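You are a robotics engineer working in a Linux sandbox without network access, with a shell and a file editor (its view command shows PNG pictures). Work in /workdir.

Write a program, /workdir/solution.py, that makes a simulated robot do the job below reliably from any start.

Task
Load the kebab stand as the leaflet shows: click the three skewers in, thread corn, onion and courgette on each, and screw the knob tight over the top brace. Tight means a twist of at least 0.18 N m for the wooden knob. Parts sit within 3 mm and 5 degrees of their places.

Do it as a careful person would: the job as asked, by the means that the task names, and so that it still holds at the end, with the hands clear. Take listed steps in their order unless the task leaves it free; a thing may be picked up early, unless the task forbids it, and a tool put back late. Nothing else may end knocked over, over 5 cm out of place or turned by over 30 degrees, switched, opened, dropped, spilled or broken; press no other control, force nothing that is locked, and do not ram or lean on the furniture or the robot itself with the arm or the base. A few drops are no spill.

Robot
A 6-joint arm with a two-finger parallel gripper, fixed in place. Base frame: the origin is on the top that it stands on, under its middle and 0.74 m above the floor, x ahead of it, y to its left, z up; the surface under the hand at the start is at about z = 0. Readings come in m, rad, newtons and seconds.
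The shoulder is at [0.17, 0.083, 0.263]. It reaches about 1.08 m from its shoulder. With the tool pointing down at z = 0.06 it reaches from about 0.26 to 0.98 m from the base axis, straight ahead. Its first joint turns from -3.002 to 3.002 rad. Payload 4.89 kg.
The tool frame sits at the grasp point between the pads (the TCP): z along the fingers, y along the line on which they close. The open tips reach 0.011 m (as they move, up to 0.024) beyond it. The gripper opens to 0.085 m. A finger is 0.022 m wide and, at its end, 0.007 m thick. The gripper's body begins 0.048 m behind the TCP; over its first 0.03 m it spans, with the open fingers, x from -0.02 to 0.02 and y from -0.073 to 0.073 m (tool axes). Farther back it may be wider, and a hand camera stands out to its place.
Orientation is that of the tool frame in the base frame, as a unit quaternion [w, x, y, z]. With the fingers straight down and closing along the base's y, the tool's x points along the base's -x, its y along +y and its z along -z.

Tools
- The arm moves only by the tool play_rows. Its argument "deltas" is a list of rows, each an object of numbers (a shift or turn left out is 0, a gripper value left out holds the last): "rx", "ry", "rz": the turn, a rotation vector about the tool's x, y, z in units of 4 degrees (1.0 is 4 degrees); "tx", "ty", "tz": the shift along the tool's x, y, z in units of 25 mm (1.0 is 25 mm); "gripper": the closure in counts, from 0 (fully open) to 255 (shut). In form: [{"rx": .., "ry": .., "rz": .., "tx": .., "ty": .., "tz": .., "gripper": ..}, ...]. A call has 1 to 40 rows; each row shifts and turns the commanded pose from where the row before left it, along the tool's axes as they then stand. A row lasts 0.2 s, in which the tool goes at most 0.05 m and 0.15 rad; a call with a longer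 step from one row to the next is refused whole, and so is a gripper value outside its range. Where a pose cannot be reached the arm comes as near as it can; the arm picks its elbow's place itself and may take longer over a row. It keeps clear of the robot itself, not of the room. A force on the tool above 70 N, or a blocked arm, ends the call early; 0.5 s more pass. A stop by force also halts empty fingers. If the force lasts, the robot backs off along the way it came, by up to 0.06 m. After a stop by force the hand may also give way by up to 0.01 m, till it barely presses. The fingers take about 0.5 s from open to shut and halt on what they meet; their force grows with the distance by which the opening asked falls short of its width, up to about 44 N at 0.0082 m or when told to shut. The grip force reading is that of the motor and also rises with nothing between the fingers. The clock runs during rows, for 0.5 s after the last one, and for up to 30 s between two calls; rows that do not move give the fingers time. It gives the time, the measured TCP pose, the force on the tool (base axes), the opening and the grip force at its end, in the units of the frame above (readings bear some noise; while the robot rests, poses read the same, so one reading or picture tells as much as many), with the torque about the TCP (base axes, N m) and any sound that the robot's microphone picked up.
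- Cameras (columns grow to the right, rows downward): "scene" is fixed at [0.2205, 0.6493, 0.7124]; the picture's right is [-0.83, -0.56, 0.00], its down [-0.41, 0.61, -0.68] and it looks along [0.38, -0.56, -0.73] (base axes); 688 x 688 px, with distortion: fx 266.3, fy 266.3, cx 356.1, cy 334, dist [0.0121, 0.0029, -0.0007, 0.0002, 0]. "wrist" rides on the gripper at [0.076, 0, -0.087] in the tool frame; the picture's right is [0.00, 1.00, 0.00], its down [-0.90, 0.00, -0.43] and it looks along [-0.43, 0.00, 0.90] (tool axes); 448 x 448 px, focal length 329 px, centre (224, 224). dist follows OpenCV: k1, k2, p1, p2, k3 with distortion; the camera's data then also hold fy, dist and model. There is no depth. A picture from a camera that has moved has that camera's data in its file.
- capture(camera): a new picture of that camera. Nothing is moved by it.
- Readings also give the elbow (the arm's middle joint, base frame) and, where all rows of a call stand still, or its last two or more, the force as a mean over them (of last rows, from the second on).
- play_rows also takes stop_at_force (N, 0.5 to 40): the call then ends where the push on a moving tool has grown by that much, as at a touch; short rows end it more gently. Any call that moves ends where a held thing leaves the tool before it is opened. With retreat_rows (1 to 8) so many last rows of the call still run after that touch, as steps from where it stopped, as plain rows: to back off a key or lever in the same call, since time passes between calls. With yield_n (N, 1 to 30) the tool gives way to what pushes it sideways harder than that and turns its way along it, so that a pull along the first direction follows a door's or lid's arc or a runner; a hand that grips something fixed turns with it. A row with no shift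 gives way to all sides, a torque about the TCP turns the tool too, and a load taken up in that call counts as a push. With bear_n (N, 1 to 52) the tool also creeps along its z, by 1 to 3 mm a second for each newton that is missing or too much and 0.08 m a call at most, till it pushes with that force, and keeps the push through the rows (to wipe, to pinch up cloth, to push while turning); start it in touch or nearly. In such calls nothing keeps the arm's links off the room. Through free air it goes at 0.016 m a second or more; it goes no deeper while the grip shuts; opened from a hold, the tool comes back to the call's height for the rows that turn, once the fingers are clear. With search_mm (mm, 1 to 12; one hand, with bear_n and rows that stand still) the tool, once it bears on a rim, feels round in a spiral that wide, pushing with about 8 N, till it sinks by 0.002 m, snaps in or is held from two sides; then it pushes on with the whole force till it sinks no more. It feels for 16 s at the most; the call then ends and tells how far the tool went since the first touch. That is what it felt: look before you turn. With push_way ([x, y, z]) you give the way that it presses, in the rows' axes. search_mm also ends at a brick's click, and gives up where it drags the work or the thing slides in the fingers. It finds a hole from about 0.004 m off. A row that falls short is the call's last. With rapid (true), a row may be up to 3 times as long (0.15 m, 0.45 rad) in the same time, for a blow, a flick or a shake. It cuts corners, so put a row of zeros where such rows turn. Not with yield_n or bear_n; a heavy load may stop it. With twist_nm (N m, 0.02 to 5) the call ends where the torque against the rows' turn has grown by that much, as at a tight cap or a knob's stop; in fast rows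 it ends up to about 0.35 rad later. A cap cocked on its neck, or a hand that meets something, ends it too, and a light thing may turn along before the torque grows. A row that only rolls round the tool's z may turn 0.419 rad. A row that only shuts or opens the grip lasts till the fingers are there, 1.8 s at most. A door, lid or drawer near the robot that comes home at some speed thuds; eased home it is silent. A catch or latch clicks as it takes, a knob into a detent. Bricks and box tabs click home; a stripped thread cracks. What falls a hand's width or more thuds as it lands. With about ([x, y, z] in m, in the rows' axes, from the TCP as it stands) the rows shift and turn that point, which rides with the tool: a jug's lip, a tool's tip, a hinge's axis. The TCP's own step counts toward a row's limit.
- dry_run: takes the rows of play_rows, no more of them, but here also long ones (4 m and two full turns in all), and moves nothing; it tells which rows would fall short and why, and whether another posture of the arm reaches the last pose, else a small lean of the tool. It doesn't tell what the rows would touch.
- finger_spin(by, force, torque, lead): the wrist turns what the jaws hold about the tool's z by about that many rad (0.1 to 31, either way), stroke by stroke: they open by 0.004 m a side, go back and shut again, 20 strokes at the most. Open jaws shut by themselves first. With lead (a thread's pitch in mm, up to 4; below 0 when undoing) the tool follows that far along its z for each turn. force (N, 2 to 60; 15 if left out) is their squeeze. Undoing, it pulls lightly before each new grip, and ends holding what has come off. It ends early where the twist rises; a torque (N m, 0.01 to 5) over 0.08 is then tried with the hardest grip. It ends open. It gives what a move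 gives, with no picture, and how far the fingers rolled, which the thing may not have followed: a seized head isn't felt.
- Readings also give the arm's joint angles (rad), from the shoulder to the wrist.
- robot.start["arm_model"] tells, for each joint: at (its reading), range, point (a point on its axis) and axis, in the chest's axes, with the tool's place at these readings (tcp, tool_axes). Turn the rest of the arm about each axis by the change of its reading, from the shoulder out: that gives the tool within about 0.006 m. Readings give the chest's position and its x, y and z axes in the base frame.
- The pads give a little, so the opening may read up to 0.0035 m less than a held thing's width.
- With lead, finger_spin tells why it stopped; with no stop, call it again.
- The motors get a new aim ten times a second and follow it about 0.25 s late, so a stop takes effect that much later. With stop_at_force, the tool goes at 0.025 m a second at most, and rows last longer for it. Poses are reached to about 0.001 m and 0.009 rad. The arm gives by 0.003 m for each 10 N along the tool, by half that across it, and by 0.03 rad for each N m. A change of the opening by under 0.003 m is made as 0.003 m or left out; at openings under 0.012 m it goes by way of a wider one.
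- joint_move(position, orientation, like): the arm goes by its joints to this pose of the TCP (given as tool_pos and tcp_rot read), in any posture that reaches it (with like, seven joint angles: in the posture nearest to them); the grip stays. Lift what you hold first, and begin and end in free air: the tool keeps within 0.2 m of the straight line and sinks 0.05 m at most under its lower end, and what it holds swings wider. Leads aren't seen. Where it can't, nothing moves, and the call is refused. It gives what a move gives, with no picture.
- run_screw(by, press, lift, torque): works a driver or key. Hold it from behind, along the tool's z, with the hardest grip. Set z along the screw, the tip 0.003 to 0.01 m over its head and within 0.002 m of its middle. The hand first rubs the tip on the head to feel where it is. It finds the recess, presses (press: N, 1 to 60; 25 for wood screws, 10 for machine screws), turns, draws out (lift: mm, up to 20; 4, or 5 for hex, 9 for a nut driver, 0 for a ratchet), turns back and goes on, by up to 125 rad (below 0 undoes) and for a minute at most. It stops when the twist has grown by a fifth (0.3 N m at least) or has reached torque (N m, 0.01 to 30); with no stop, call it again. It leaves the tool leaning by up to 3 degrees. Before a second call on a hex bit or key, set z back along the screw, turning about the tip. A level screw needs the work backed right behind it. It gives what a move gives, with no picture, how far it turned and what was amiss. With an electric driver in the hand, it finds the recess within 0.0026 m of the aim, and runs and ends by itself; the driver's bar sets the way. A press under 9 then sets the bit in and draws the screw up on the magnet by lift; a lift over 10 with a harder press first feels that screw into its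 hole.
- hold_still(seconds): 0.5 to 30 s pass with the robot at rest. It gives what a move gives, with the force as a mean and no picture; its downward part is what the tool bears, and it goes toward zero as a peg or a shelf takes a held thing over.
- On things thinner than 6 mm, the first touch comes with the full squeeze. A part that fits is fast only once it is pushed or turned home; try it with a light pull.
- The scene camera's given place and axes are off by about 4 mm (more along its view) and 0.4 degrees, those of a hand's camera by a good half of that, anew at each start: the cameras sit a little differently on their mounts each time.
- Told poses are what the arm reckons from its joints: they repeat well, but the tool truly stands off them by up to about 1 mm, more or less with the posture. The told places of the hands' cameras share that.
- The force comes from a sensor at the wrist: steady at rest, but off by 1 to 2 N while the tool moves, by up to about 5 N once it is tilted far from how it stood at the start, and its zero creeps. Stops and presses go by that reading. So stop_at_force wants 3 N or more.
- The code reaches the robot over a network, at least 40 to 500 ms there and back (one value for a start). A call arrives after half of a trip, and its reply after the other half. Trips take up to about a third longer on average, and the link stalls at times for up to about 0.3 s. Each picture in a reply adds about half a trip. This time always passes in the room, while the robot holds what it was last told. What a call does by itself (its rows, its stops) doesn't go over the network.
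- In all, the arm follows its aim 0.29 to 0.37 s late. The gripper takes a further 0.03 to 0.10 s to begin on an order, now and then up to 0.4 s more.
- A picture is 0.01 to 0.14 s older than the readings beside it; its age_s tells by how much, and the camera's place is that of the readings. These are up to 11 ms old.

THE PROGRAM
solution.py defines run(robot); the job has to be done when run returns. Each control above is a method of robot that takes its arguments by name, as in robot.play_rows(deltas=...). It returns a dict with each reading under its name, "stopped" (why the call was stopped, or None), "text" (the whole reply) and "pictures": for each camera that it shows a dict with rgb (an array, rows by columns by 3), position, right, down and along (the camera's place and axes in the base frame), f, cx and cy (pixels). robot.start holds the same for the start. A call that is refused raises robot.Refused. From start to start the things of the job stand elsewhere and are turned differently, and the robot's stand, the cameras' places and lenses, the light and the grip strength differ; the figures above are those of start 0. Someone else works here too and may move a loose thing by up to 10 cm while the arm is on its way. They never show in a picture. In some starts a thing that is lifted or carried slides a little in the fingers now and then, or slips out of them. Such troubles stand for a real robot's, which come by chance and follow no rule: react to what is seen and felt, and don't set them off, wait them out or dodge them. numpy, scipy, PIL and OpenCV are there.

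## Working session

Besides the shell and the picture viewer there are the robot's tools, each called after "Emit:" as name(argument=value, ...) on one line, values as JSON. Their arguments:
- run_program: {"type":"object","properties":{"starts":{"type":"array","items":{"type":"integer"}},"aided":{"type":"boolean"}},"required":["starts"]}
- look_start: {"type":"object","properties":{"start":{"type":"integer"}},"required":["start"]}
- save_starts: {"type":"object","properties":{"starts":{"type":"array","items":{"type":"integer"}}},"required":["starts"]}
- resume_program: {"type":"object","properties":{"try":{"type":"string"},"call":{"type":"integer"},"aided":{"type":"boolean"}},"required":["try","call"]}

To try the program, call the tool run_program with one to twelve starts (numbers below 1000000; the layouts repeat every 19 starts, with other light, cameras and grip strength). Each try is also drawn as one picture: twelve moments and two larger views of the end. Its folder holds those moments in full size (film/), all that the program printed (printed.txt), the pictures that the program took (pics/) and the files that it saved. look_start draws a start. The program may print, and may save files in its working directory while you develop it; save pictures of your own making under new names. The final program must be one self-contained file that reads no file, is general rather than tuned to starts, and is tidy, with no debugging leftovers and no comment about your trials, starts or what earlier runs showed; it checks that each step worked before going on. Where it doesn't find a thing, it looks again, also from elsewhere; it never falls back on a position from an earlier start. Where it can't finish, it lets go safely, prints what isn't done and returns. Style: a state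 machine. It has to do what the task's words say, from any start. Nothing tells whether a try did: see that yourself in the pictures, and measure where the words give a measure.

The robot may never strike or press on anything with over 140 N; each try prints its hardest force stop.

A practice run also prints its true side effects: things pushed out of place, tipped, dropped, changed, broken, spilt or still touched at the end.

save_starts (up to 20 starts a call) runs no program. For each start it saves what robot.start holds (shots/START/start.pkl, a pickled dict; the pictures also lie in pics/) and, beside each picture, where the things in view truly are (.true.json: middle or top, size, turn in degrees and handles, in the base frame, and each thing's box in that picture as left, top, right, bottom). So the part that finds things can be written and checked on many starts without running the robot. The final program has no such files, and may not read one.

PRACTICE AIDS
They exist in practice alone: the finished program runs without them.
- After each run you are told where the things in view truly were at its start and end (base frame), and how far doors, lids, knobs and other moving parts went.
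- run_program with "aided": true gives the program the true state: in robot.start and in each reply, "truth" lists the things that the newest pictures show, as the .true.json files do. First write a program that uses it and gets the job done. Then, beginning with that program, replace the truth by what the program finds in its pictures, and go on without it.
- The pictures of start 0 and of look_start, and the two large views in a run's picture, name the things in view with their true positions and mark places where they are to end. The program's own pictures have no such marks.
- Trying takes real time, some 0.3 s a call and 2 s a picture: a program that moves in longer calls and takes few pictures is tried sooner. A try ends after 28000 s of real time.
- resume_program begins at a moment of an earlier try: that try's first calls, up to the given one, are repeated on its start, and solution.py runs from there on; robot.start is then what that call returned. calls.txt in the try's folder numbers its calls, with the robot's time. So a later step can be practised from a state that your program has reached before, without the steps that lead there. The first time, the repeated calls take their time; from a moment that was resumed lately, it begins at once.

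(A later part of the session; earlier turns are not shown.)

```bash
cd /workdir && cat src/h_job.py | sed -n 1,380p
```

```text
# ---------------------------------------------------------------- what is where

SURVEY_HEIGHT = 0.37
PALM_ON_TIP = SKEWER.seat + ROD - 0.048     # TCP height at which a seated skewer meets the palm
SURE_TWIST, AMPLE_TWIST = 0.24, 0.33        # N m; the job asks for 0.18
PATIENCE = 32               # the effort that one part may take
LOW_LEANS = deg([-62, 30])  # how far the hand can lean close to the table
AWKWARD = 6                 # the cost from which a grasp counts as a last resort
HOVER = 0.065               # the last look at a part is taken from this far above the grasp


class World:
    """The robot's picture of the table, kept up to date with the hand camera."""

    def __init__(self, arm):
        self.arm = arm
        self.room = Room(View(arm.robot.start["pictures"]["scene"]), arm.kin.pivot)
        self.mount, self.bias = np.zeros(6), np.zeros(3)
        self.camera_places = []     # as stated, from the TCP, each with the tool's axes
        self.parts = []         # loose on the table
        self.doubted = []       # strays that a close look did not bear out
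        self.rack = []          # the spots of the skewer rack's holes
        self.stand = None
        self.held = None        # the part in the hand, with its pose in the tool frame

    def pilot(self, without=None):
        """A pilot that knows of everything on the table but one thing."""
        points = [thing.surface() for thing in (self.room, self.stand, *self.parts)
                  if thing and thing is not without]
        for spot in self.rack:
            neighbour = min(self.rack, key=lambda other: abs(norm(other - spot) - RACK_PITCH))
            points.append(Pose(spot, turn(bearing(neighbour - spot) * UP)).point(RACK_TOP))
        return Pilot(self.arm, np.vstack(points), self.held)

    def outward(self, point):
        return bearing(point - self.arm.kin.pivot)

    def carried(self):
        """Where the held part is now."""
        return self.held.pose.carried_by(self.arm.position, self.arm.axes)

    def capture(self):
        picture = self.arm.robot.capture(camera="wrist")["pictures"]["wrist"]
        self.camera_places.append((picture["position"] - self.arm.position, self.arm.axes))
        return View(picture, self.mount, self.bias).without(
            self.arm.position + corners(box) @ self.arm.axes.T for box in finger_boxes(self.arm.gap))

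    def calibrate(self, views):
        """Fit the camera's mounting to views of the empty stand from several sides, after taking
        out the share of its stated place that does not turn with the tool."""
        places, axes = zip(*self.camera_places)
        terms = np.vstack([np.hstack([R, np.eye(3)[:, :2]]) for R in axes])
        self.bias = np.r_[np.linalg.lstsq(terms, np.ravel(places), rcond=None)[0][3:], 0]
        for view in views:
            view.bias = self.bias
        fit = fit_circles(views, self.stand.pose, self.stand.circles(), [0.01, 0.01, 0, 0, 0, 0.1],
                          (0.008, 0.003, 0.0015), self.mount)
        if fit.support[1:].mean() < 0.8:
            raise Setback("the pictures of the stand disagree")
        self.mount, self.stand.pose = fit.mount, fit.pose

    def look(self, poses):
        self.pilot().go(poses)
        return self.capture()

    def note_parts(self, view, centre, half):
        """Bring the list of loose parts up to date round a point; returns those seen."""
        self.room.carve(view)
        view = view.without(self.stand.columns() if self.stand else ())
        found = find_parts(view, Chart(at_height(centre, 0.027), half, 0.0015))

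        def outdated(part):
            colour, clear = view.sample(rings(part.pose.origin, [0.008, 0.012], 12))
            return ((is_table(colour) & clear).mean() > 0.9
                    or any(flat_distance(part.pose.origin, new.pose.origin) < 0.025 for new in found))

        self.parts = [part for part in self.parts if not outdated(part)] + found
        for part in found:
            self.room.exempt(part.pose.origin, 0.075 if part.kind is BRACE else 0.04)
            if part.kind is SKEWER:
                spot = at_height(part.pose.origin, 0)
                self.rack = [old for old in self.rack if norm(old - spot) > 0.025] + [spot]
        return found

    def spot_stray(self, view, centre, half, kind, but=None):
        """Look round a point for a part that has fallen, past all that is known but one thing.
        Returns the picture with these things left out, and the part's pose or None."""
        known = [part.surface() for part in self.parts + self.doubted if part is not but]
        view = view.without(known + self.stand.columns())
        return view, find_stray(view, Chart(at_height(centre, 0.02), half, 0.0015), kind)

    def note_stand(self, view, centre, half):
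        """Measure the stand where it was, or else search round a point; true if it is seen."""
        stand = self.stand or Stand(Pose(np.zeros(3)))
        pose = ((self.stand and fit_stand(view, stand, stand.pose))
                or find_stand(view, stand, centre, half))
        if pose:
            self.stand, stand.pose = stand, pose
            self.room.exempt(pose.origin, TRAY_RADIUS + 0.02)
        return bool(pose)

    def lacks(self, kinds):
        have = [part.kind for part in self.parts]
        return any(have.count(kind) < kinds.count(kind) for kind in kinds)

    def sweep(self, todo, height, swerve, lost=None):
        """Look over the table, outwards from what is known, until the stand, the parts to do and
        what is round them have been seen. A part of the `lost` kind may lie in any way."""
        room, arm = self.room, self.arm
        reach = flat_distance(room.ground, arm.kin.pivot)
        unseen, untried = room.table & (reach > 0.2) & (reach < 1.05), room.table & (reach > 0.28)
        for _ in range(30):
            if self.stand:
                unseen &= flat_distance(room.ground, self.stand.pose.origin) < 0.7
            known = [thing.pose.origin for thing in (self.stand, *self.parts) if thing]
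            wanted = unseen
            if self.stand and not self.lacks(todo):
                wanted = unseen & ~room.seen & (flat_distance(room.ground[:, :, None], known).min(-1) < 0.15)
            gain = room.chart.ring_mean(wanted, 0, height / 2) * untried
            if gain.max() < 0.03:
                return
            gain *= np.exp(-flat_distance(room.ground, arm.p) / 0.8
                           - flat_distance(room.ground, np.mean(known or [room.middle], 0)) / 0.4)
            target = room.ground[np.unravel_index(gain.argmax(), gain.shape)]
            untried &= flat_distance(room.ground, target) > 0.1
            unseen &= flat_distance(room.ground, target) > 0.1
            try:
                view = self.look(viewpoints(target, self.outward(target) + swerve, height, deg(16)))
            except NoWay:
                unseen &= flat_distance(room.ground, target) > height / 2
                continue
            self.note_stand(view, target, 0.33)
            self.note_parts(view, target, 0.33)
            if self.stand and lost and lost.shades and self.lacks([lost] * todo.count(lost)):
                _, pose = self.spot_stray(view, target, 0.3, lost)
                self.parts += [Part(lost, pose, stray=True)] if pose else []
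            unseen &= ~view.without(self.stand.columns() if self.stand else ()).covers(room.ground)

    def past_load(self, view):
        """A picture without what the held part covers."""
        return view.without(surface(self.carried(), [cylinder])
                            for cylinder in (self.held.kind.body if self.held else ()))

    def watch_stand(self, heading):
        """Look down on the stand and measure it; returns the picture."""
        hang = -(self.held.surface() @ TOOL_DOWN)[:, 2].min() if self.held else 0.025
        ahead = deg(8 if self.held else 12)
        for swerve, lift in ((0, 0), (0.6, 0.1), (-0.6, 0.15), (0, 0)):
            before = at_height(self.stand.pose.origin, 0.05)
            view = self.look(viewpoints(before, heading + swerve, POST_TOP + 0.03 + hang + lift, ahead))
            if (self.note_stand(self.past_load(view), before, 0.25)
                    and flat_distance(self.stand.pose.origin, before) < 0.03):
                return view
        raise Setback("the stand is not to be seen")

    def confirm_stand(self):
        """Before the hand lets go: is the stand still under it?"""
        fit = fit_circles([self.past_load(self.capture())], self.stand.pose, self.stand.circles(),
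                          [0.003, 0.003, 0, 0, 0, 0.03])
        _say("confirm", fit.support.round(2), (fit.pose.origin - self.stand.pose.origin).round(4))
        if fit.support[0] < 0.4 or norm(fit.pose.origin - self.stand.pose.origin) > 0.005:
            raise Setback("the stand has moved")


# ---------------------------------------------------------------- the job

State = enum.Enum("State", "SURVEY CALIBRATE CHOOSE LOCATE APPROACH EXAMINE LOOK_ROUND GRASP SET_DOWN CARRY "
                           "PLUG_IN REGRIP CLICK_IN THREAD_ON SEAT_BRACE SCREW_ON UNSCREW TIGHTEN "
                           "VERIFY INSPECT RECOVER GIVE_UP FINISH DONE")
FITTING = {SKEWER: State.PLUG_IN, BRACE: State.SEAT_BRACE, KNOB: State.SCREW_ON,
           **dict.fromkeys(SLICES, State.THREAD_ON)}
EFFORT = {State.SURVEY: 4, State.LOCATE: 1, State.EXAMINE: 1, State.RECOVER: 1}    # every loop has one


def heading_of(R):
    return bearing(R[:, 1]) - np.pi / 2


def pinch(kind, pose, heading, lean=0.0, cant=0.0):
    """The tool pose that grips a part across its axis, leaning so far from that axis."""
    R = swing(pose.axis) @ attitude(heading, lean, cant)
    return pose.point((kind.grip - 0.012 + 0.008 * abs(np.sin(lean))) * UP) - 0.012 * R[:, 2], R


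def ways_down(kind, lean):
    """How a part gripped with this lean can be put on the table: (cost, the tool's lean).
    Standing is best; a skewer can only lie."""
    ways = [(4, wrap(lean + side)) for side in deg([-90, 90])] + [(0, lean)] * (kind is not SKEWER)
    return [(cost + 15 * abs(goal - np.clip(goal, *LOW_LEANS)), np.clip(goal, *LOW_LEANS))
            for cost, goal in ways]


class Job:
    """The state machine: each state is the method of its name and returns the next state."""

    def __init__(self, robot):
        self.arm = Arm(robot)
        self.world = World(self.arm)
        self.calibrated = False
        self.surveys = 0
        self.effort = 0             # since the last part went on
        self.failed = None          # the state of the last setback
        self.hemmed_in = False      # was that for lack of a way?
        self.misses = 0             # of the place on the stand, with the present grip
        self.part = None            # the one being fetched
        self.sightings = []         # of that part: (picture, pose)
        self.grasp_pose = None
        self.fumbles = []           # grasp poses that failed since the last part went on
        self.place = None           # on the stand
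        self.rise = 0.0             # of a part that sits loose there, above its seat
        self.twist = 0.0            # to which the knob was tightened

    def run(self, state=State.SURVEY):
        while state is not State.DONE:
            try:
                state = getattr(self, state.name.lower())()
            except Setback as why:
                print(f"{state.name.lower()}: {why}")
                self.failed, self.hemmed_in = state, isinstance(why, NoWay)
                state = State.RECOVER
            self.effort += EFFORT.get(state, 0)
            if state in EFFORT and self.effort > PATIENCE:
                state = State.GIVE_UP

    def still_to_load(self):
        done = len(self.world.stand.loads) if self.world.stand else 0
        return [kind for kind in LEAFLET_ORDER for _ in range(kind.count)][done:]

    def survey(self):
        """Find the stand and the parts, and see what is round them."""
        arm, world = self.arm, self.world
        todo = self.still_to_load()

        arm.line(world.pilot().over(arm.p, arm.R, max(arm.p[2], SURVEY_HEIGHT)))
        arm.settle()
        world.sweep(todo, SURVEY_HEIGHT - 0.045 * (-self.surveys % 3), (0, 0, 1.5, -1.5)[self.surveys % 4],
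                    lost=todo[0] if self.surveys else None)
        self.surveys += 1
        if not world.stand or todo[0] not in [part.kind for part in world.parts]:
            world.doubted.clear()
            raise Setback(f"no {todo[0].name if world.stand else 'stand'} was found")
        return State.CHOOSE

    def calibrate(self):
        """Find how the camera really sits on the hand, from all sides of the empty stand."""
        world, stand = self.world, self.world.stand
        views = []
        for swerve, height in ((0, SURVEY_HEIGHT), (-115, 0.215), (0, 0.215), (115, 0.215)):
            centre = at_height(stand.pose.origin, SOCKET_TOP)
            views.append(world.look(viewpoints(centre, world.outward(centre) + deg(swerve), height)))
            if not world.note_stand(views[-1], centre, 0.25):
                raise Setback("the stand is not where it was")
        world.calibrate(views)
        self.calibrated = True
        return State.CHOOSE

    def choose(self):
        """Take up the leaflet's next step."""
        world, todo = self.world, self.still_to_load()
        if not todo:
            return State.FINISH
        parts = [part for part in world.parts if part.kind is todo[0]]
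        if not parts or not world.stand:
            return State.INSPECT if self.calibrated else State.SURVEY
        if not self.calibrated:
            return State.CALIBRATE
        strays = [part for part in parts if part.stray]
        if strays:
            self.part = strays[-1]
            return State.EXAMINE
        self.part = min(parts, key=lambda part: next(self.grasps(part), [np.inf])[0])
        return State.LOCATE

    def rank_grasps(self, part, options, way_up):
        def fumbled(p, R):
            return sum(norm(p - q) < 0.02 and np.trace(R.T @ S) > 2.8 for q, S in self.fumbles)

        options = [(cost + 3 * fumbled(p, R), p, R) for cost, p, R in options]
        return self.world.pilot(without=part).rank(options, part.kind.width + 0.018, HOVER * way_up)

    def grasps(self, part):
        """Ways to grip a part that stands, best first: (cost, p, R)."""
        outward = self.world.outward(part.pose.origin)
        options = [(abs(lean) / deg(25) + 0.5 * (lean != 0) + 0.1 * abs(wrap(heading - outward)),
                    *pinch(part.kind, part.pose, heading, lean))
                   for heading, lean in itertools.product(HEADINGS, LEANS)]
        yield from itertools.takewhile(lambda option: option[0] < AWKWARD,
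                                       self.rank_grasps(part, options, part.pose.axis))
        yield from self.awkward_grasps(part)

    def awkward_grasps(self, part):
        """Ways to grip a part that has fallen or is hemmed in; best are those that let the hand
        bring it upright."""
        kind, options = part.kind, []
        floor = lowest_point(kind, part.pose.origin, part.pose.axis)
        fingers = np.vstack([corners(box) for box in finger_boxes(kind.width)])
        overturned = part.pose.changed(np.r_[-kind.depth * UP, np.pi, 0, 0])
        for pose, heading, lean, cant in itertools.product(
                [part.pose] + [overturned] * (kind in SLICES), HEADINGS, deg(np.arange(-180, 180, 10)),
                [0] if kind is SKEWER else deg([0, -12, 12, -24, 24])):
            p, R = pinch(kind, pose, bearing(pose.axis) + heading, lean, cant)
            slope = np.arccos(np.clip(-R[2, 2], -1, 1))
            if slope < deg(67) and abs(R[2, 1]) < 0.5:
                lift = max(0, floor + 0.002 - (p + fingers @ R.T)[:, 2].min())
                cost = (5 * (abs(lean) > deg(61)) + 1.5 * (lean < deg(-5)) if kind is SKEWER
                        else min(ways_down(kind, lean))[0])
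                cost += 0.7 * slope ** 2 + 0.5 * min(lean ** 2, 1) + 3 * abs(R[2, 1]) + 10 * abs(cant)
                options.append((AWKWARD + cost + lift / 0.015, p + lift * UP, R))
        return self.rank_grasps(part, options, UP)

    def sight_part(self, view):
        """Find the wanted part in a picture, wherever it has got to."""
        old = self.part
        found = [part for part in self.world.note_parts(view, old.pose.origin, 0.15)
                 if part.kind is old.kind]
        if not found and old.kind is BRACE and old in self.world.parts:
            found = [old] * bool(fit_part([view], BRACE, old.pose, 0.003, 0.05))
        if not found:
            return False
        self.part = min(found, key=lambda part: flat_distance(part.pose.origin, old.pose.origin))
        if flat_distance(self.part.pose.origin, old.pose.origin) > 0.015:
            self.sightings = []
        self.sightings.append((view, self.part.pose))
        return True

    def locate(self):
        """Look down on the part, and from elsewhere if it does not show."""
        world, centre = self.world, self.part.pose.origin
        _, _, R = next(self.grasps(self.part), (0, 0, attitude(world.outward(centre))))
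        self.sightings = []
        for swerve, height, side in ((0, 0.20, 0.05), (0.8, 0.28, -0.06), (-0.8, 0.28, 0.06)):
            if self.sight_part(world.look(viewpoints(centre, heading_of(R) + swerve, height, deg(5), side))):
                return State.APPROACH
            if self.part not in world.parts:
                break
        return self.think_again()

    def think_again(self):
        """The part does not show as expected: it has gone, or else it no longer stands."""
        if self.part in self.world.parts and self.part.kind.shades:
            return State.EXAMINE
        self.world.parts = [part for part in self.world.parts if part is not self.part]
        raise Setback(f"the {self.part.kind.name} is not where it was")

    def approach(self):
        """Hover over the part in line with the grasp, and measure it from there."""
        arm, world, kind = self.arm, self.world, self.part.kind
        arm.jaws(kind.width + 0.018)
        if len(self.sightings) < 2 and kind in SLICES:
            self.part.pose = Pose(self.part.pose.origin)
        for _ in range(4):
            planned = self.part.pose
            p, R = world.pilot().reach(self.grasps(self.part), HOVER * planned.axis)
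            if not self.sight_part(world.capture()):
                return self.think_again()
            if len(self.sightings) < 2:
                return State.LOCATE
            pose = measure_part(*zip(*self.sightings), kind)
            if not pose or pose.origin[2] > kind.top + 0.03:
                return self.think_again()
            self.part.pose = pose
            change = swing(pose.axis) @ swing(planned.axis).T
            self.grasp_pose = pose.origin + change @ (p - planned.origin), change @ R
            if (norm(pose.origin - planned.origin) < 0.012 and norm(pose.axis - planned.axis) < deg(4)
                    and arm.can_follow([self.grasp_pose])):
                return State.GRASP
        raise Setback(f"the {kind.name} does not keep still")

    def examine(self):
        """Measure a fallen part from three sides, and bring the hand over it."""
        world, part, kind = self.world, self.part, self.part.kind
        self.arm.jaws(kind.width + 0.018)
        centre, sightings = np.mean(part.surface(), 0), []
        for swerve in deg([0, -115, 115]) + 0.5 * np.sin(self.effort - 1):
            view = world.look(viewpoints(centre, world.outward(centre) + swerve, 0.17, deg(17)))
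            world.note_stand(view, centre, 0.2)
            view, pose = world.spot_stray(view, centre, 0.11, kind, but=part)
            if pose:
                sightings.append((view, pose))
                centre = np.mean(surface(pose, kind.body), 0)
```

```bash
cd /workdir && cat src/h_job.py | sed -n 381,739p
```

```text
        pose = measure_stray(*zip(*sightings), kind) if len(sightings) > 1 else None
        if not pose:
            world.parts.remove(part)
            world.doubted.append(part)
            raise Setback(f"a close look did not show the {kind.name}")
        part.pose, part.stray = pose, True
        _say("stray", _truth_of(part))
        self.grasp_pose = world.pilot().reach(self.awkward_grasps(part), HOVER * UP)
        return State.GRASP

    def look_round(self):
        """The part seems hemmed in: see from more sides how much room there is."""
        world, centre = self.world, self.part.pose.origin
        for swerve in deg([-100, -55, 55, 100]) + 0.5 * np.sin(self.effort - 1):
            with contextlib.suppress(NoWay):
                world.room.carve(world.look(viewpoints(centre, world.outward(centre) + swerve, 0.36, deg(30))))
        return State.CHOOSE

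    def grasp(self):
        """Feel down to the part, grip it and lift it."""
        arm, world, part = self.arm, self.world, self.part
        kind, way_up = part.kind, UP if part.stray else part.pose.axis
        p, R = self.grasp_pose
        self.fumbles.append((p, R))
        arm.line(p + (0.060 if kind is SKEWER else 0.045) * way_up, R)
        if arm.feel(p, 7):
            if norm(arm.position - p) > 0.01:
                raise Setback(f"the fingers met something on the way to the {kind.name}")
            arm.line(arm.p + 0.003 * way_up)
        self.squeeze(kind)
        self.fumbles.pop()
        pose = part.pose.seen_from(arm.position, arm.axes)
        if kind in SLICES and pose.axis[2] > 0:
            pose = pose.changed(np.r_[-kind.depth * UP, np.pi, 0, 0])
        pose.origin[1] = 0
        world.held = Part(kind, pose, part.stray)
        world.parts.remove(part)
        self.misses = 0
        if part.stray:
            self.try_weight()
        arm.line(arm.p + 0.04 * way_up, step=0.012)
        askew = np.arccos(np.clip(-pose.axis[2], -1, 1))
        if kind is SKEWER:
            return State.CARRY if askew < deg(65) else State.SET_DOWN
        square = askew < deg(3 if kind is KNOB else 31) and abs(pose.axis[1]) < 0.05
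        return State.CARRY if square and not part.stray else State.SET_DOWN

    def squeeze(self, kind):
        """Close the fingers on a part; on food, gently."""
        self.arm.jaws(kind.width - (0.006 if kind in SLICES else 0.009))
        if not self.arm.holds(kind.width):
            raise Setback(f"the fingers closed to {self.arm.gap:.4f} m on the {kind.name}")

    def try_weight(self):
        """Raise the held part a little, and let go of it if the stand comes along."""
        arm = self.arm
        arm.line(arm.p + 0.008 * UP, step=0.004, rest=3)
        if arm.force[2] < -7:
            arm.line(arm.p - 0.008 * UP, step=0.004)
            self.release()
            raise Setback("the part is fast in the stand")

    def lean(self):
        """How far the hand leans from the axis of the part that it holds."""
        axis = self.world.held.pose.axis
        return np.arctan2(-axis[0], -axis[2])

    def tool_pose(self, pose):
        """Where the tool has to be for the held part to have this pose."""
        held = self.world.held.pose
        R = pose.axes @ held.axes.T
        return pose.origin - R @ held.origin, R

    def lower(self, z, force, step=0.005):
        """Feel the held part down to a height; returns by how much it stays above it."""
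        arm = self.arm
        origin = self.world.held.pose.carried_by(arm.p, arm.R).origin
        arm.feel(arm.p + (z - origin[2]) * UP, force, step)
        return self.world.carried().origin[2] - z

    def insert(self, z, slack, step):
        """Feel the held part down to within `slack` of a height. When it has missed before,
        feel round for the hole as well."""
        arm, world = self.arm, self.world
        short = self.lower(z, 12, step)
        if short > slack and self.misses:
            arm.call("play_rows", deltas=[{}], bear_n=8, search_mm=5, push_way=(-UP @ arm.R).tolist())
            arm.lose_track()
            short = world.carried().origin[2] - z
        if short > slack:
            self.misses += 1
            raise Setback(f"the {world.held.kind.name} did not go into its place")
        if abs(self.lean()) < deg(20):
            world.confirm_stand()

    def release(self, kind=None):
        """Open the fingers and lift them clear."""
        arm, world = self.arm, self.world
        arm.jaws((kind or world.held.kind).width + 0.014)
        world.held = None
        arm.line(world.pilot().over(arm.p, arm.R, arm.p[2] + 0.08), step=0.025)

    def set_down(self):
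        """Put the held part on a free spot in easy reach, to be gripped afresh."""
        arm, world, held = self.arm, self.world, self.world.held
        kind, room, pilot = held.kind, world.room, world.pilot()
        free = ndimage.binary_erosion(room.bare & room.table, iterations=6)
        reach = flat_distance(room.ground, arm.kin.pivot)
        spots = room.ground[free & (reach > 0.38) & (reach < 0.82)]
        if not len(spots):
            raise Setback("no free spot is known")
        nearest = KDTree(pilot.obstacles).query
        space = np.minimum(nearest(spots + 0.015 * UP)[0], nearest(spots + 0.14 * UP)[0] - 0.06).clip(max=0.1)
        chance = 0.002 * self.effort * np.random.default_rng(self.effort).random(len(spots))
        strain = np.maximum(abs(flat_distance(spots, arm.kin.pivot) - 0.57) - 0.11, 0)
        spot = spots[np.argmax(space + chance - 0.5 * strain - 0.05 * flat_distance(spots, arm.p))]
        options = []
        for (cost, lean), heading in itertools.product(ways_down(kind, self.lean()), HEADINGS):
            R = attitude(heading, lean, held.pose.axis[1] / 2)    # the pads may have squared it up
            rise = -lowest_point(kind, R @ held.pose.origin, R @ held.pose.axis)
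            options.append((cost + norm(rotvec(arm.R.T @ R)) / 5, spot + rise * UP, R))
        p, R = pilot.reach(pilot.rank(options, kind.width + 0.014, HOVER * UP), 0.025 * UP)
        arm.feel(p - 0.006 * UP, 4, 0.003)
        pose = held.pose.carried_by(p, R)
        lying = pose.tilt > deg(30)
        self.part = Part(kind, pose if lying else Pose(at_height(pose.origin, kind.top)), lying)
        world.parts.append(self.part)
        self.release()
        return State.EXAMINE if lying else State.LOCATE

    def placings(self):
        """Ways to hold the part over a place that is ready for it, best first: (cost, p, R)."""
        world, stand, kind = self.world, self.world.stand, self.world.held.kind
        yaws = np.arange(3) * 2 * np.pi / 3 if kind is BRACE else HEADINGS
        seat = stand.seat(kind, self.place)
        inward = bearing(stand.pose.origin - seat.origin)
        options = []
        for yaw in yaws:
            p, R = self.tool_pose(seat.changed(np.r_[0, 0, 0, yaw * UP]))
            cost = 0.1 * abs(self.arm.kin.frame(p, R)[3])
            if self.place is not None:
                cost += 0.2 * abs(wrap(heading_of(R) - inward))
            options.append((cost, p + (self.lowest(kind) - kind.seat) * UP, R))
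        return world.pilot().rank(options, kind.width + 0.014, 0.08 * UP)

    def carry(self):
        """Bring the part over its place, measuring the stand on the way."""
        arm, world, stand = self.arm, self.world, self.world.stand
        kind = world.held.kind
        self.place = stand.free_places(kind)[0]
        _, _, R = next(self.placings(), (0, 0, arm.R))
        view = world.watch_stand(heading_of(R))
        self.check_grip(view)
        rise = POST_TOP + 0.012 + kind.depth - self.lowest(kind)
        world.pilot().reach(self.placings(), rise * UP)
        return FITTING[kind]

    def lowest(self, kind):
        """How far down the hand can bring a part before a skewer's point meets the palm."""
        return max(kind.seat, PALM_ON_TIP + 0.005 - kind.grip) if kind in SLICES else kind.seat

    def check_grip(self, view):
        """Allow for the part having slid in the fingers."""
        arm, world = self.arm, self.world
        if not arm.holds(world.held.kind.width):
            raise Setback(f"the {world.held.kind.name} has slipped out")
        expected = world.carried()
        seen = fit_held(view, world.held.kind, expected)
        if seen and (expected.origin - seen.origin) @ expected.axis > 0.002:
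            _say("slid", (expected.origin - seen.origin).round(4))
            world.held.pose = seen.seen_from(arm.position, arm.axes)

    def plug_in(self):
        """Put the skewer's peg into its socket."""
        self.arm.sounds.clear()
        if self.lower(SOCKET_TOP + PEG + 0.012, 6) > 0.004:
            self.misses += 1
            raise Setback("the skewer met something above its socket")
        self.insert(SKEWER.seat - 0.003, 0.011, 0.003)
        if abs(self.lean()) < deg(3):
            return State.CLICK_IN
        self.release()
        self.rise = 0.006
        return State.REGRIP

    def regrip(self):
        """Take a part that sits loose in its place from straight above."""
        arm, world, stand, kind = self.arm, self.world, self.world.stand, self.still_to_load()[0]
        pose = stand.seat(kind, self.place).changed(np.r_[self.rise * UP, 0, 0, 0])
        inward = bearing(stand.pose.origin - pose.origin)
        arm.jaws(kind.width + 0.022)
        p, _ = world.pilot().reach([(0, *pinch(kind, pose, inward + way)) for way in (0, np.pi)], 0.08 * UP)
        arm.feel(p, 7)
        self.squeeze(kind)
        arm.sounds.clear()
        world.held = Part(kind, pose.seen_from(arm.position, arm.axes))
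        return State.CLICK_IN if kind is SKEWER else FITTING[kind]

    def click_in(self):
        """Press on the skewer's point with the palm till it clicks, or proves to be home."""
        arm = self.arm
        for depth in np.arange(0.014, 0.032, 0.003):
            if (arm.heard("snap", "click") or arm.force[2] > 55
                    or arm.follow(arm.straight(at_height(arm.p, PALM_ON_TIP - depth), arm.R, 0.004))):
                break
        home = arm.heard("snap", "click") or arm.force[2] > 45 and abs(arm.position[2] - PALM_ON_TIP) < 0.002
        arm.follow(arm.straight(at_height(arm.p, max(arm.position[2], PALM_ON_TIP)), arm.R, 0.01))
        if not home:
            self.misses += 1
            raise Setback("the skewer did not click in")
        self.release()
        if arm.heard("pop"):
            raise Setback("the skewer sprang out of its catch")
        return State.VERIFY

    def thread_on(self):
        """Lower the slice over the skewer as far as the palm allows, and let it slide home."""
        kind = self.world.held.kind
        lowest = self.lowest(kind) + 0.001
        self.insert(lowest, SKEWER.seat + ROD + kind.depth - 0.016 - lowest, 0.005)
        self.release()
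        return State.VERIFY

    def seat_brace(self):
        """Lower the hub over the post, and the three eyes over the skewers."""
        self.insert(BRACE.seat - 0.003, 0.011, 0.003)
        self.release()
        return State.VERIFY

    def screw_on(self):
        """Set the knob on the post and spin it down until it meets the brace."""
        arm, world = self.arm, self.world
        rise = self.lower(KNOB.seat, 5, 0.003)
        _say("knob rise", rise)
        if rise > 0.012:
            self.misses += 1
            raise Setback("the knob did not go onto the post")
        world.confirm_stand()
        world.held, rolled, stopped = None, 0.0, None
        while rolled < 2 * THREAD and not stopped:
            stopped = arm.call("finger_spin", by=24, force=20, torque=0.07, lead=THREAD_PITCH)
            arm.lose_track()
            rolled += arm.reading["fingers rolled"]
        expected = min(THREAD, 2 * np.pi * 1000 * rise / THREAD_PITCH)
        return State.TIGHTEN if stopped and rolled > expected - 11 else State.UNSCREW

    def unscrew(self):
        """The knob binds early or turns for ever: take it off, to start afresh."""
        arm, world = self.arm, self.world
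        for _ in range(2):
            arm.call("finger_spin", by=-24, force=20, lead=-THREAD_PITCH)
            arm.lose_track()
            if arm.holds(KNOB.width):
                world.held = Part(KNOB, Pose(KNOB.grip * UP, TOOL_DOWN))
                break
        self.misses += 2
        raise Setback("the knob did not take the thread")

    def tighten(self):
        """Turn the knob on with the hardest grip, pressing down so that the stand stays put."""
        arm = self.arm
        arm.line(at_height(arm.p, KNOB.seat + KNOB.grip), arm.R @ turn(-arm.roll * UP))
        slack, twists, self.twist = arm.twist_at_rest(), [0.0], 0.0
        arm.jaws(0)
        arm.line(arm.p - 0.004 * UP)
        while self.twist < AMPLE_TWIST and len(twists) - np.argmax(twists) < 7 and len(twists) < 22:
            arm.line(arm.p, arm.R @ turn(deg(7) * UP))
            twists.append(arm.twist - slack)
            self.twist = max(self.twist, np.mean(twists[-2:]))
        _say("twists", np.round(twists, 2).tolist())
        arm.line(arm.p + 0.004 * UP)
        arm.jaws(KNOB.width + 0.014)
        if self.twist < SURE_TWIST:
            raise Setback(f"the knob took only {self.twist:.2f} N m")
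        self.release(KNOB)
        return State.VERIFY

    def verify(self):
        """Look whether the part sits where it should."""
        world, stand, kind = self.world, self.world.stand, self.still_to_load()[0]
        stand.loads.append((kind, self.place))
        for swerve in (0, 1.0, -1.0):
            try:
                view = world.watch_stand(heading_of(self.arm.R) + swerve)
            except Setback:
                break
            rise = height_over_seat(view, kind, stand.seat(kind, self.place))
            _say("rise", rise)
            if rise is not None and (rise < 0.004 or kind in (CORN, ONION)):
                self.effort = 0
                self.fumbles.clear()
                return State.CHOOSE
        stand.loads.pop()
        raise Setback(f"the {kind.name} does not sit in its place")

    def inspect(self):
        """A part has gone astray: see first whether it is on the stand."""
        world, stand, kind = self.world, self.world.stand, self.still_to_load()[0]
        with contextlib.suppress(Setback):
            view = world.watch_stand(world.outward(stand.pose.origin) + np.sin(self.effort))
            for self.place in stand.free_places(kind):
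                self.rise = height_over_seat(view, kind, stand.seat(kind, self.place))
                _say("inspect", self.place, self.rise)
                if self.rise is not None:
                    return State.VERIFY if kind in (CORN, ONION) else State.REGRIP
        return State.SURVEY

    def back_out(self):
        """Lift the hand clear, opening it unless it holds a part."""
        arm, world = self.arm, self.world
        if world.held and not arm.holds(world.held.kind.width):
            world.held = None
        if not world.held:
            arm.jaws(min(arm.gap + 0.016, 0.085) if arm.gap > 0.01 else 0.03)
        arm.lose_track()
        if world.held:
            self.try_weight()
        hang = -(world.held.surface() @ arm.R.T)[:, 2].min() if world.held else 0.025
        arm.line(world.pilot().over(arm.p, arm.R, max(arm.p[2], POST_TOP + 0.02 + hang)), step=0.02)
        arm.settle()

    def recover(self):
        """Go on with the part if it is still in the hand; look for it at once if it fell."""
        world = self.world
        self.back_out()
        if world.held:
            return State.SET_DOWN if self.misses > 1 or self.failed is State.SET_DOWN else State.CARRY
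        if self.failed is State.TIGHTEN:
            return State.TIGHTEN
        if self.hemmed_in and self.failed in (State.APPROACH, State.EXAMINE):
            return State.LOOK_ROUND
        todo = self.still_to_load()
        astray = self.calibrated and world.lacks([kind for kind in todo if kind is todo[0]])
        return State.INSPECT if astray else State.CHOOSE

    def give_up(self):
        """Put down whatever is held, and tell what is left."""
        for _ in range(3):
            try:
                self.back_out()
                if self.world.held:
                    self.set_down()
                break
            except Setback as why:
                print(f"giving up: {why}")
                self.effort += 1
        print("Not done:", ", ".join(kind.name for kind in self.still_to_load()) or "moving clear")
        return State.DONE

    def finish(self):
        """Take the hand well clear."""
        arm = self.arm
        arm.line(self.world.pilot().over(arm.p, arm.R, SURVEY_HEIGHT))
        print(f"The stand is loaded; the knob was tightened to {self.twist:.2f} N m.")
        return State.DONE


def run(robot):
    Job(robot).run()
```

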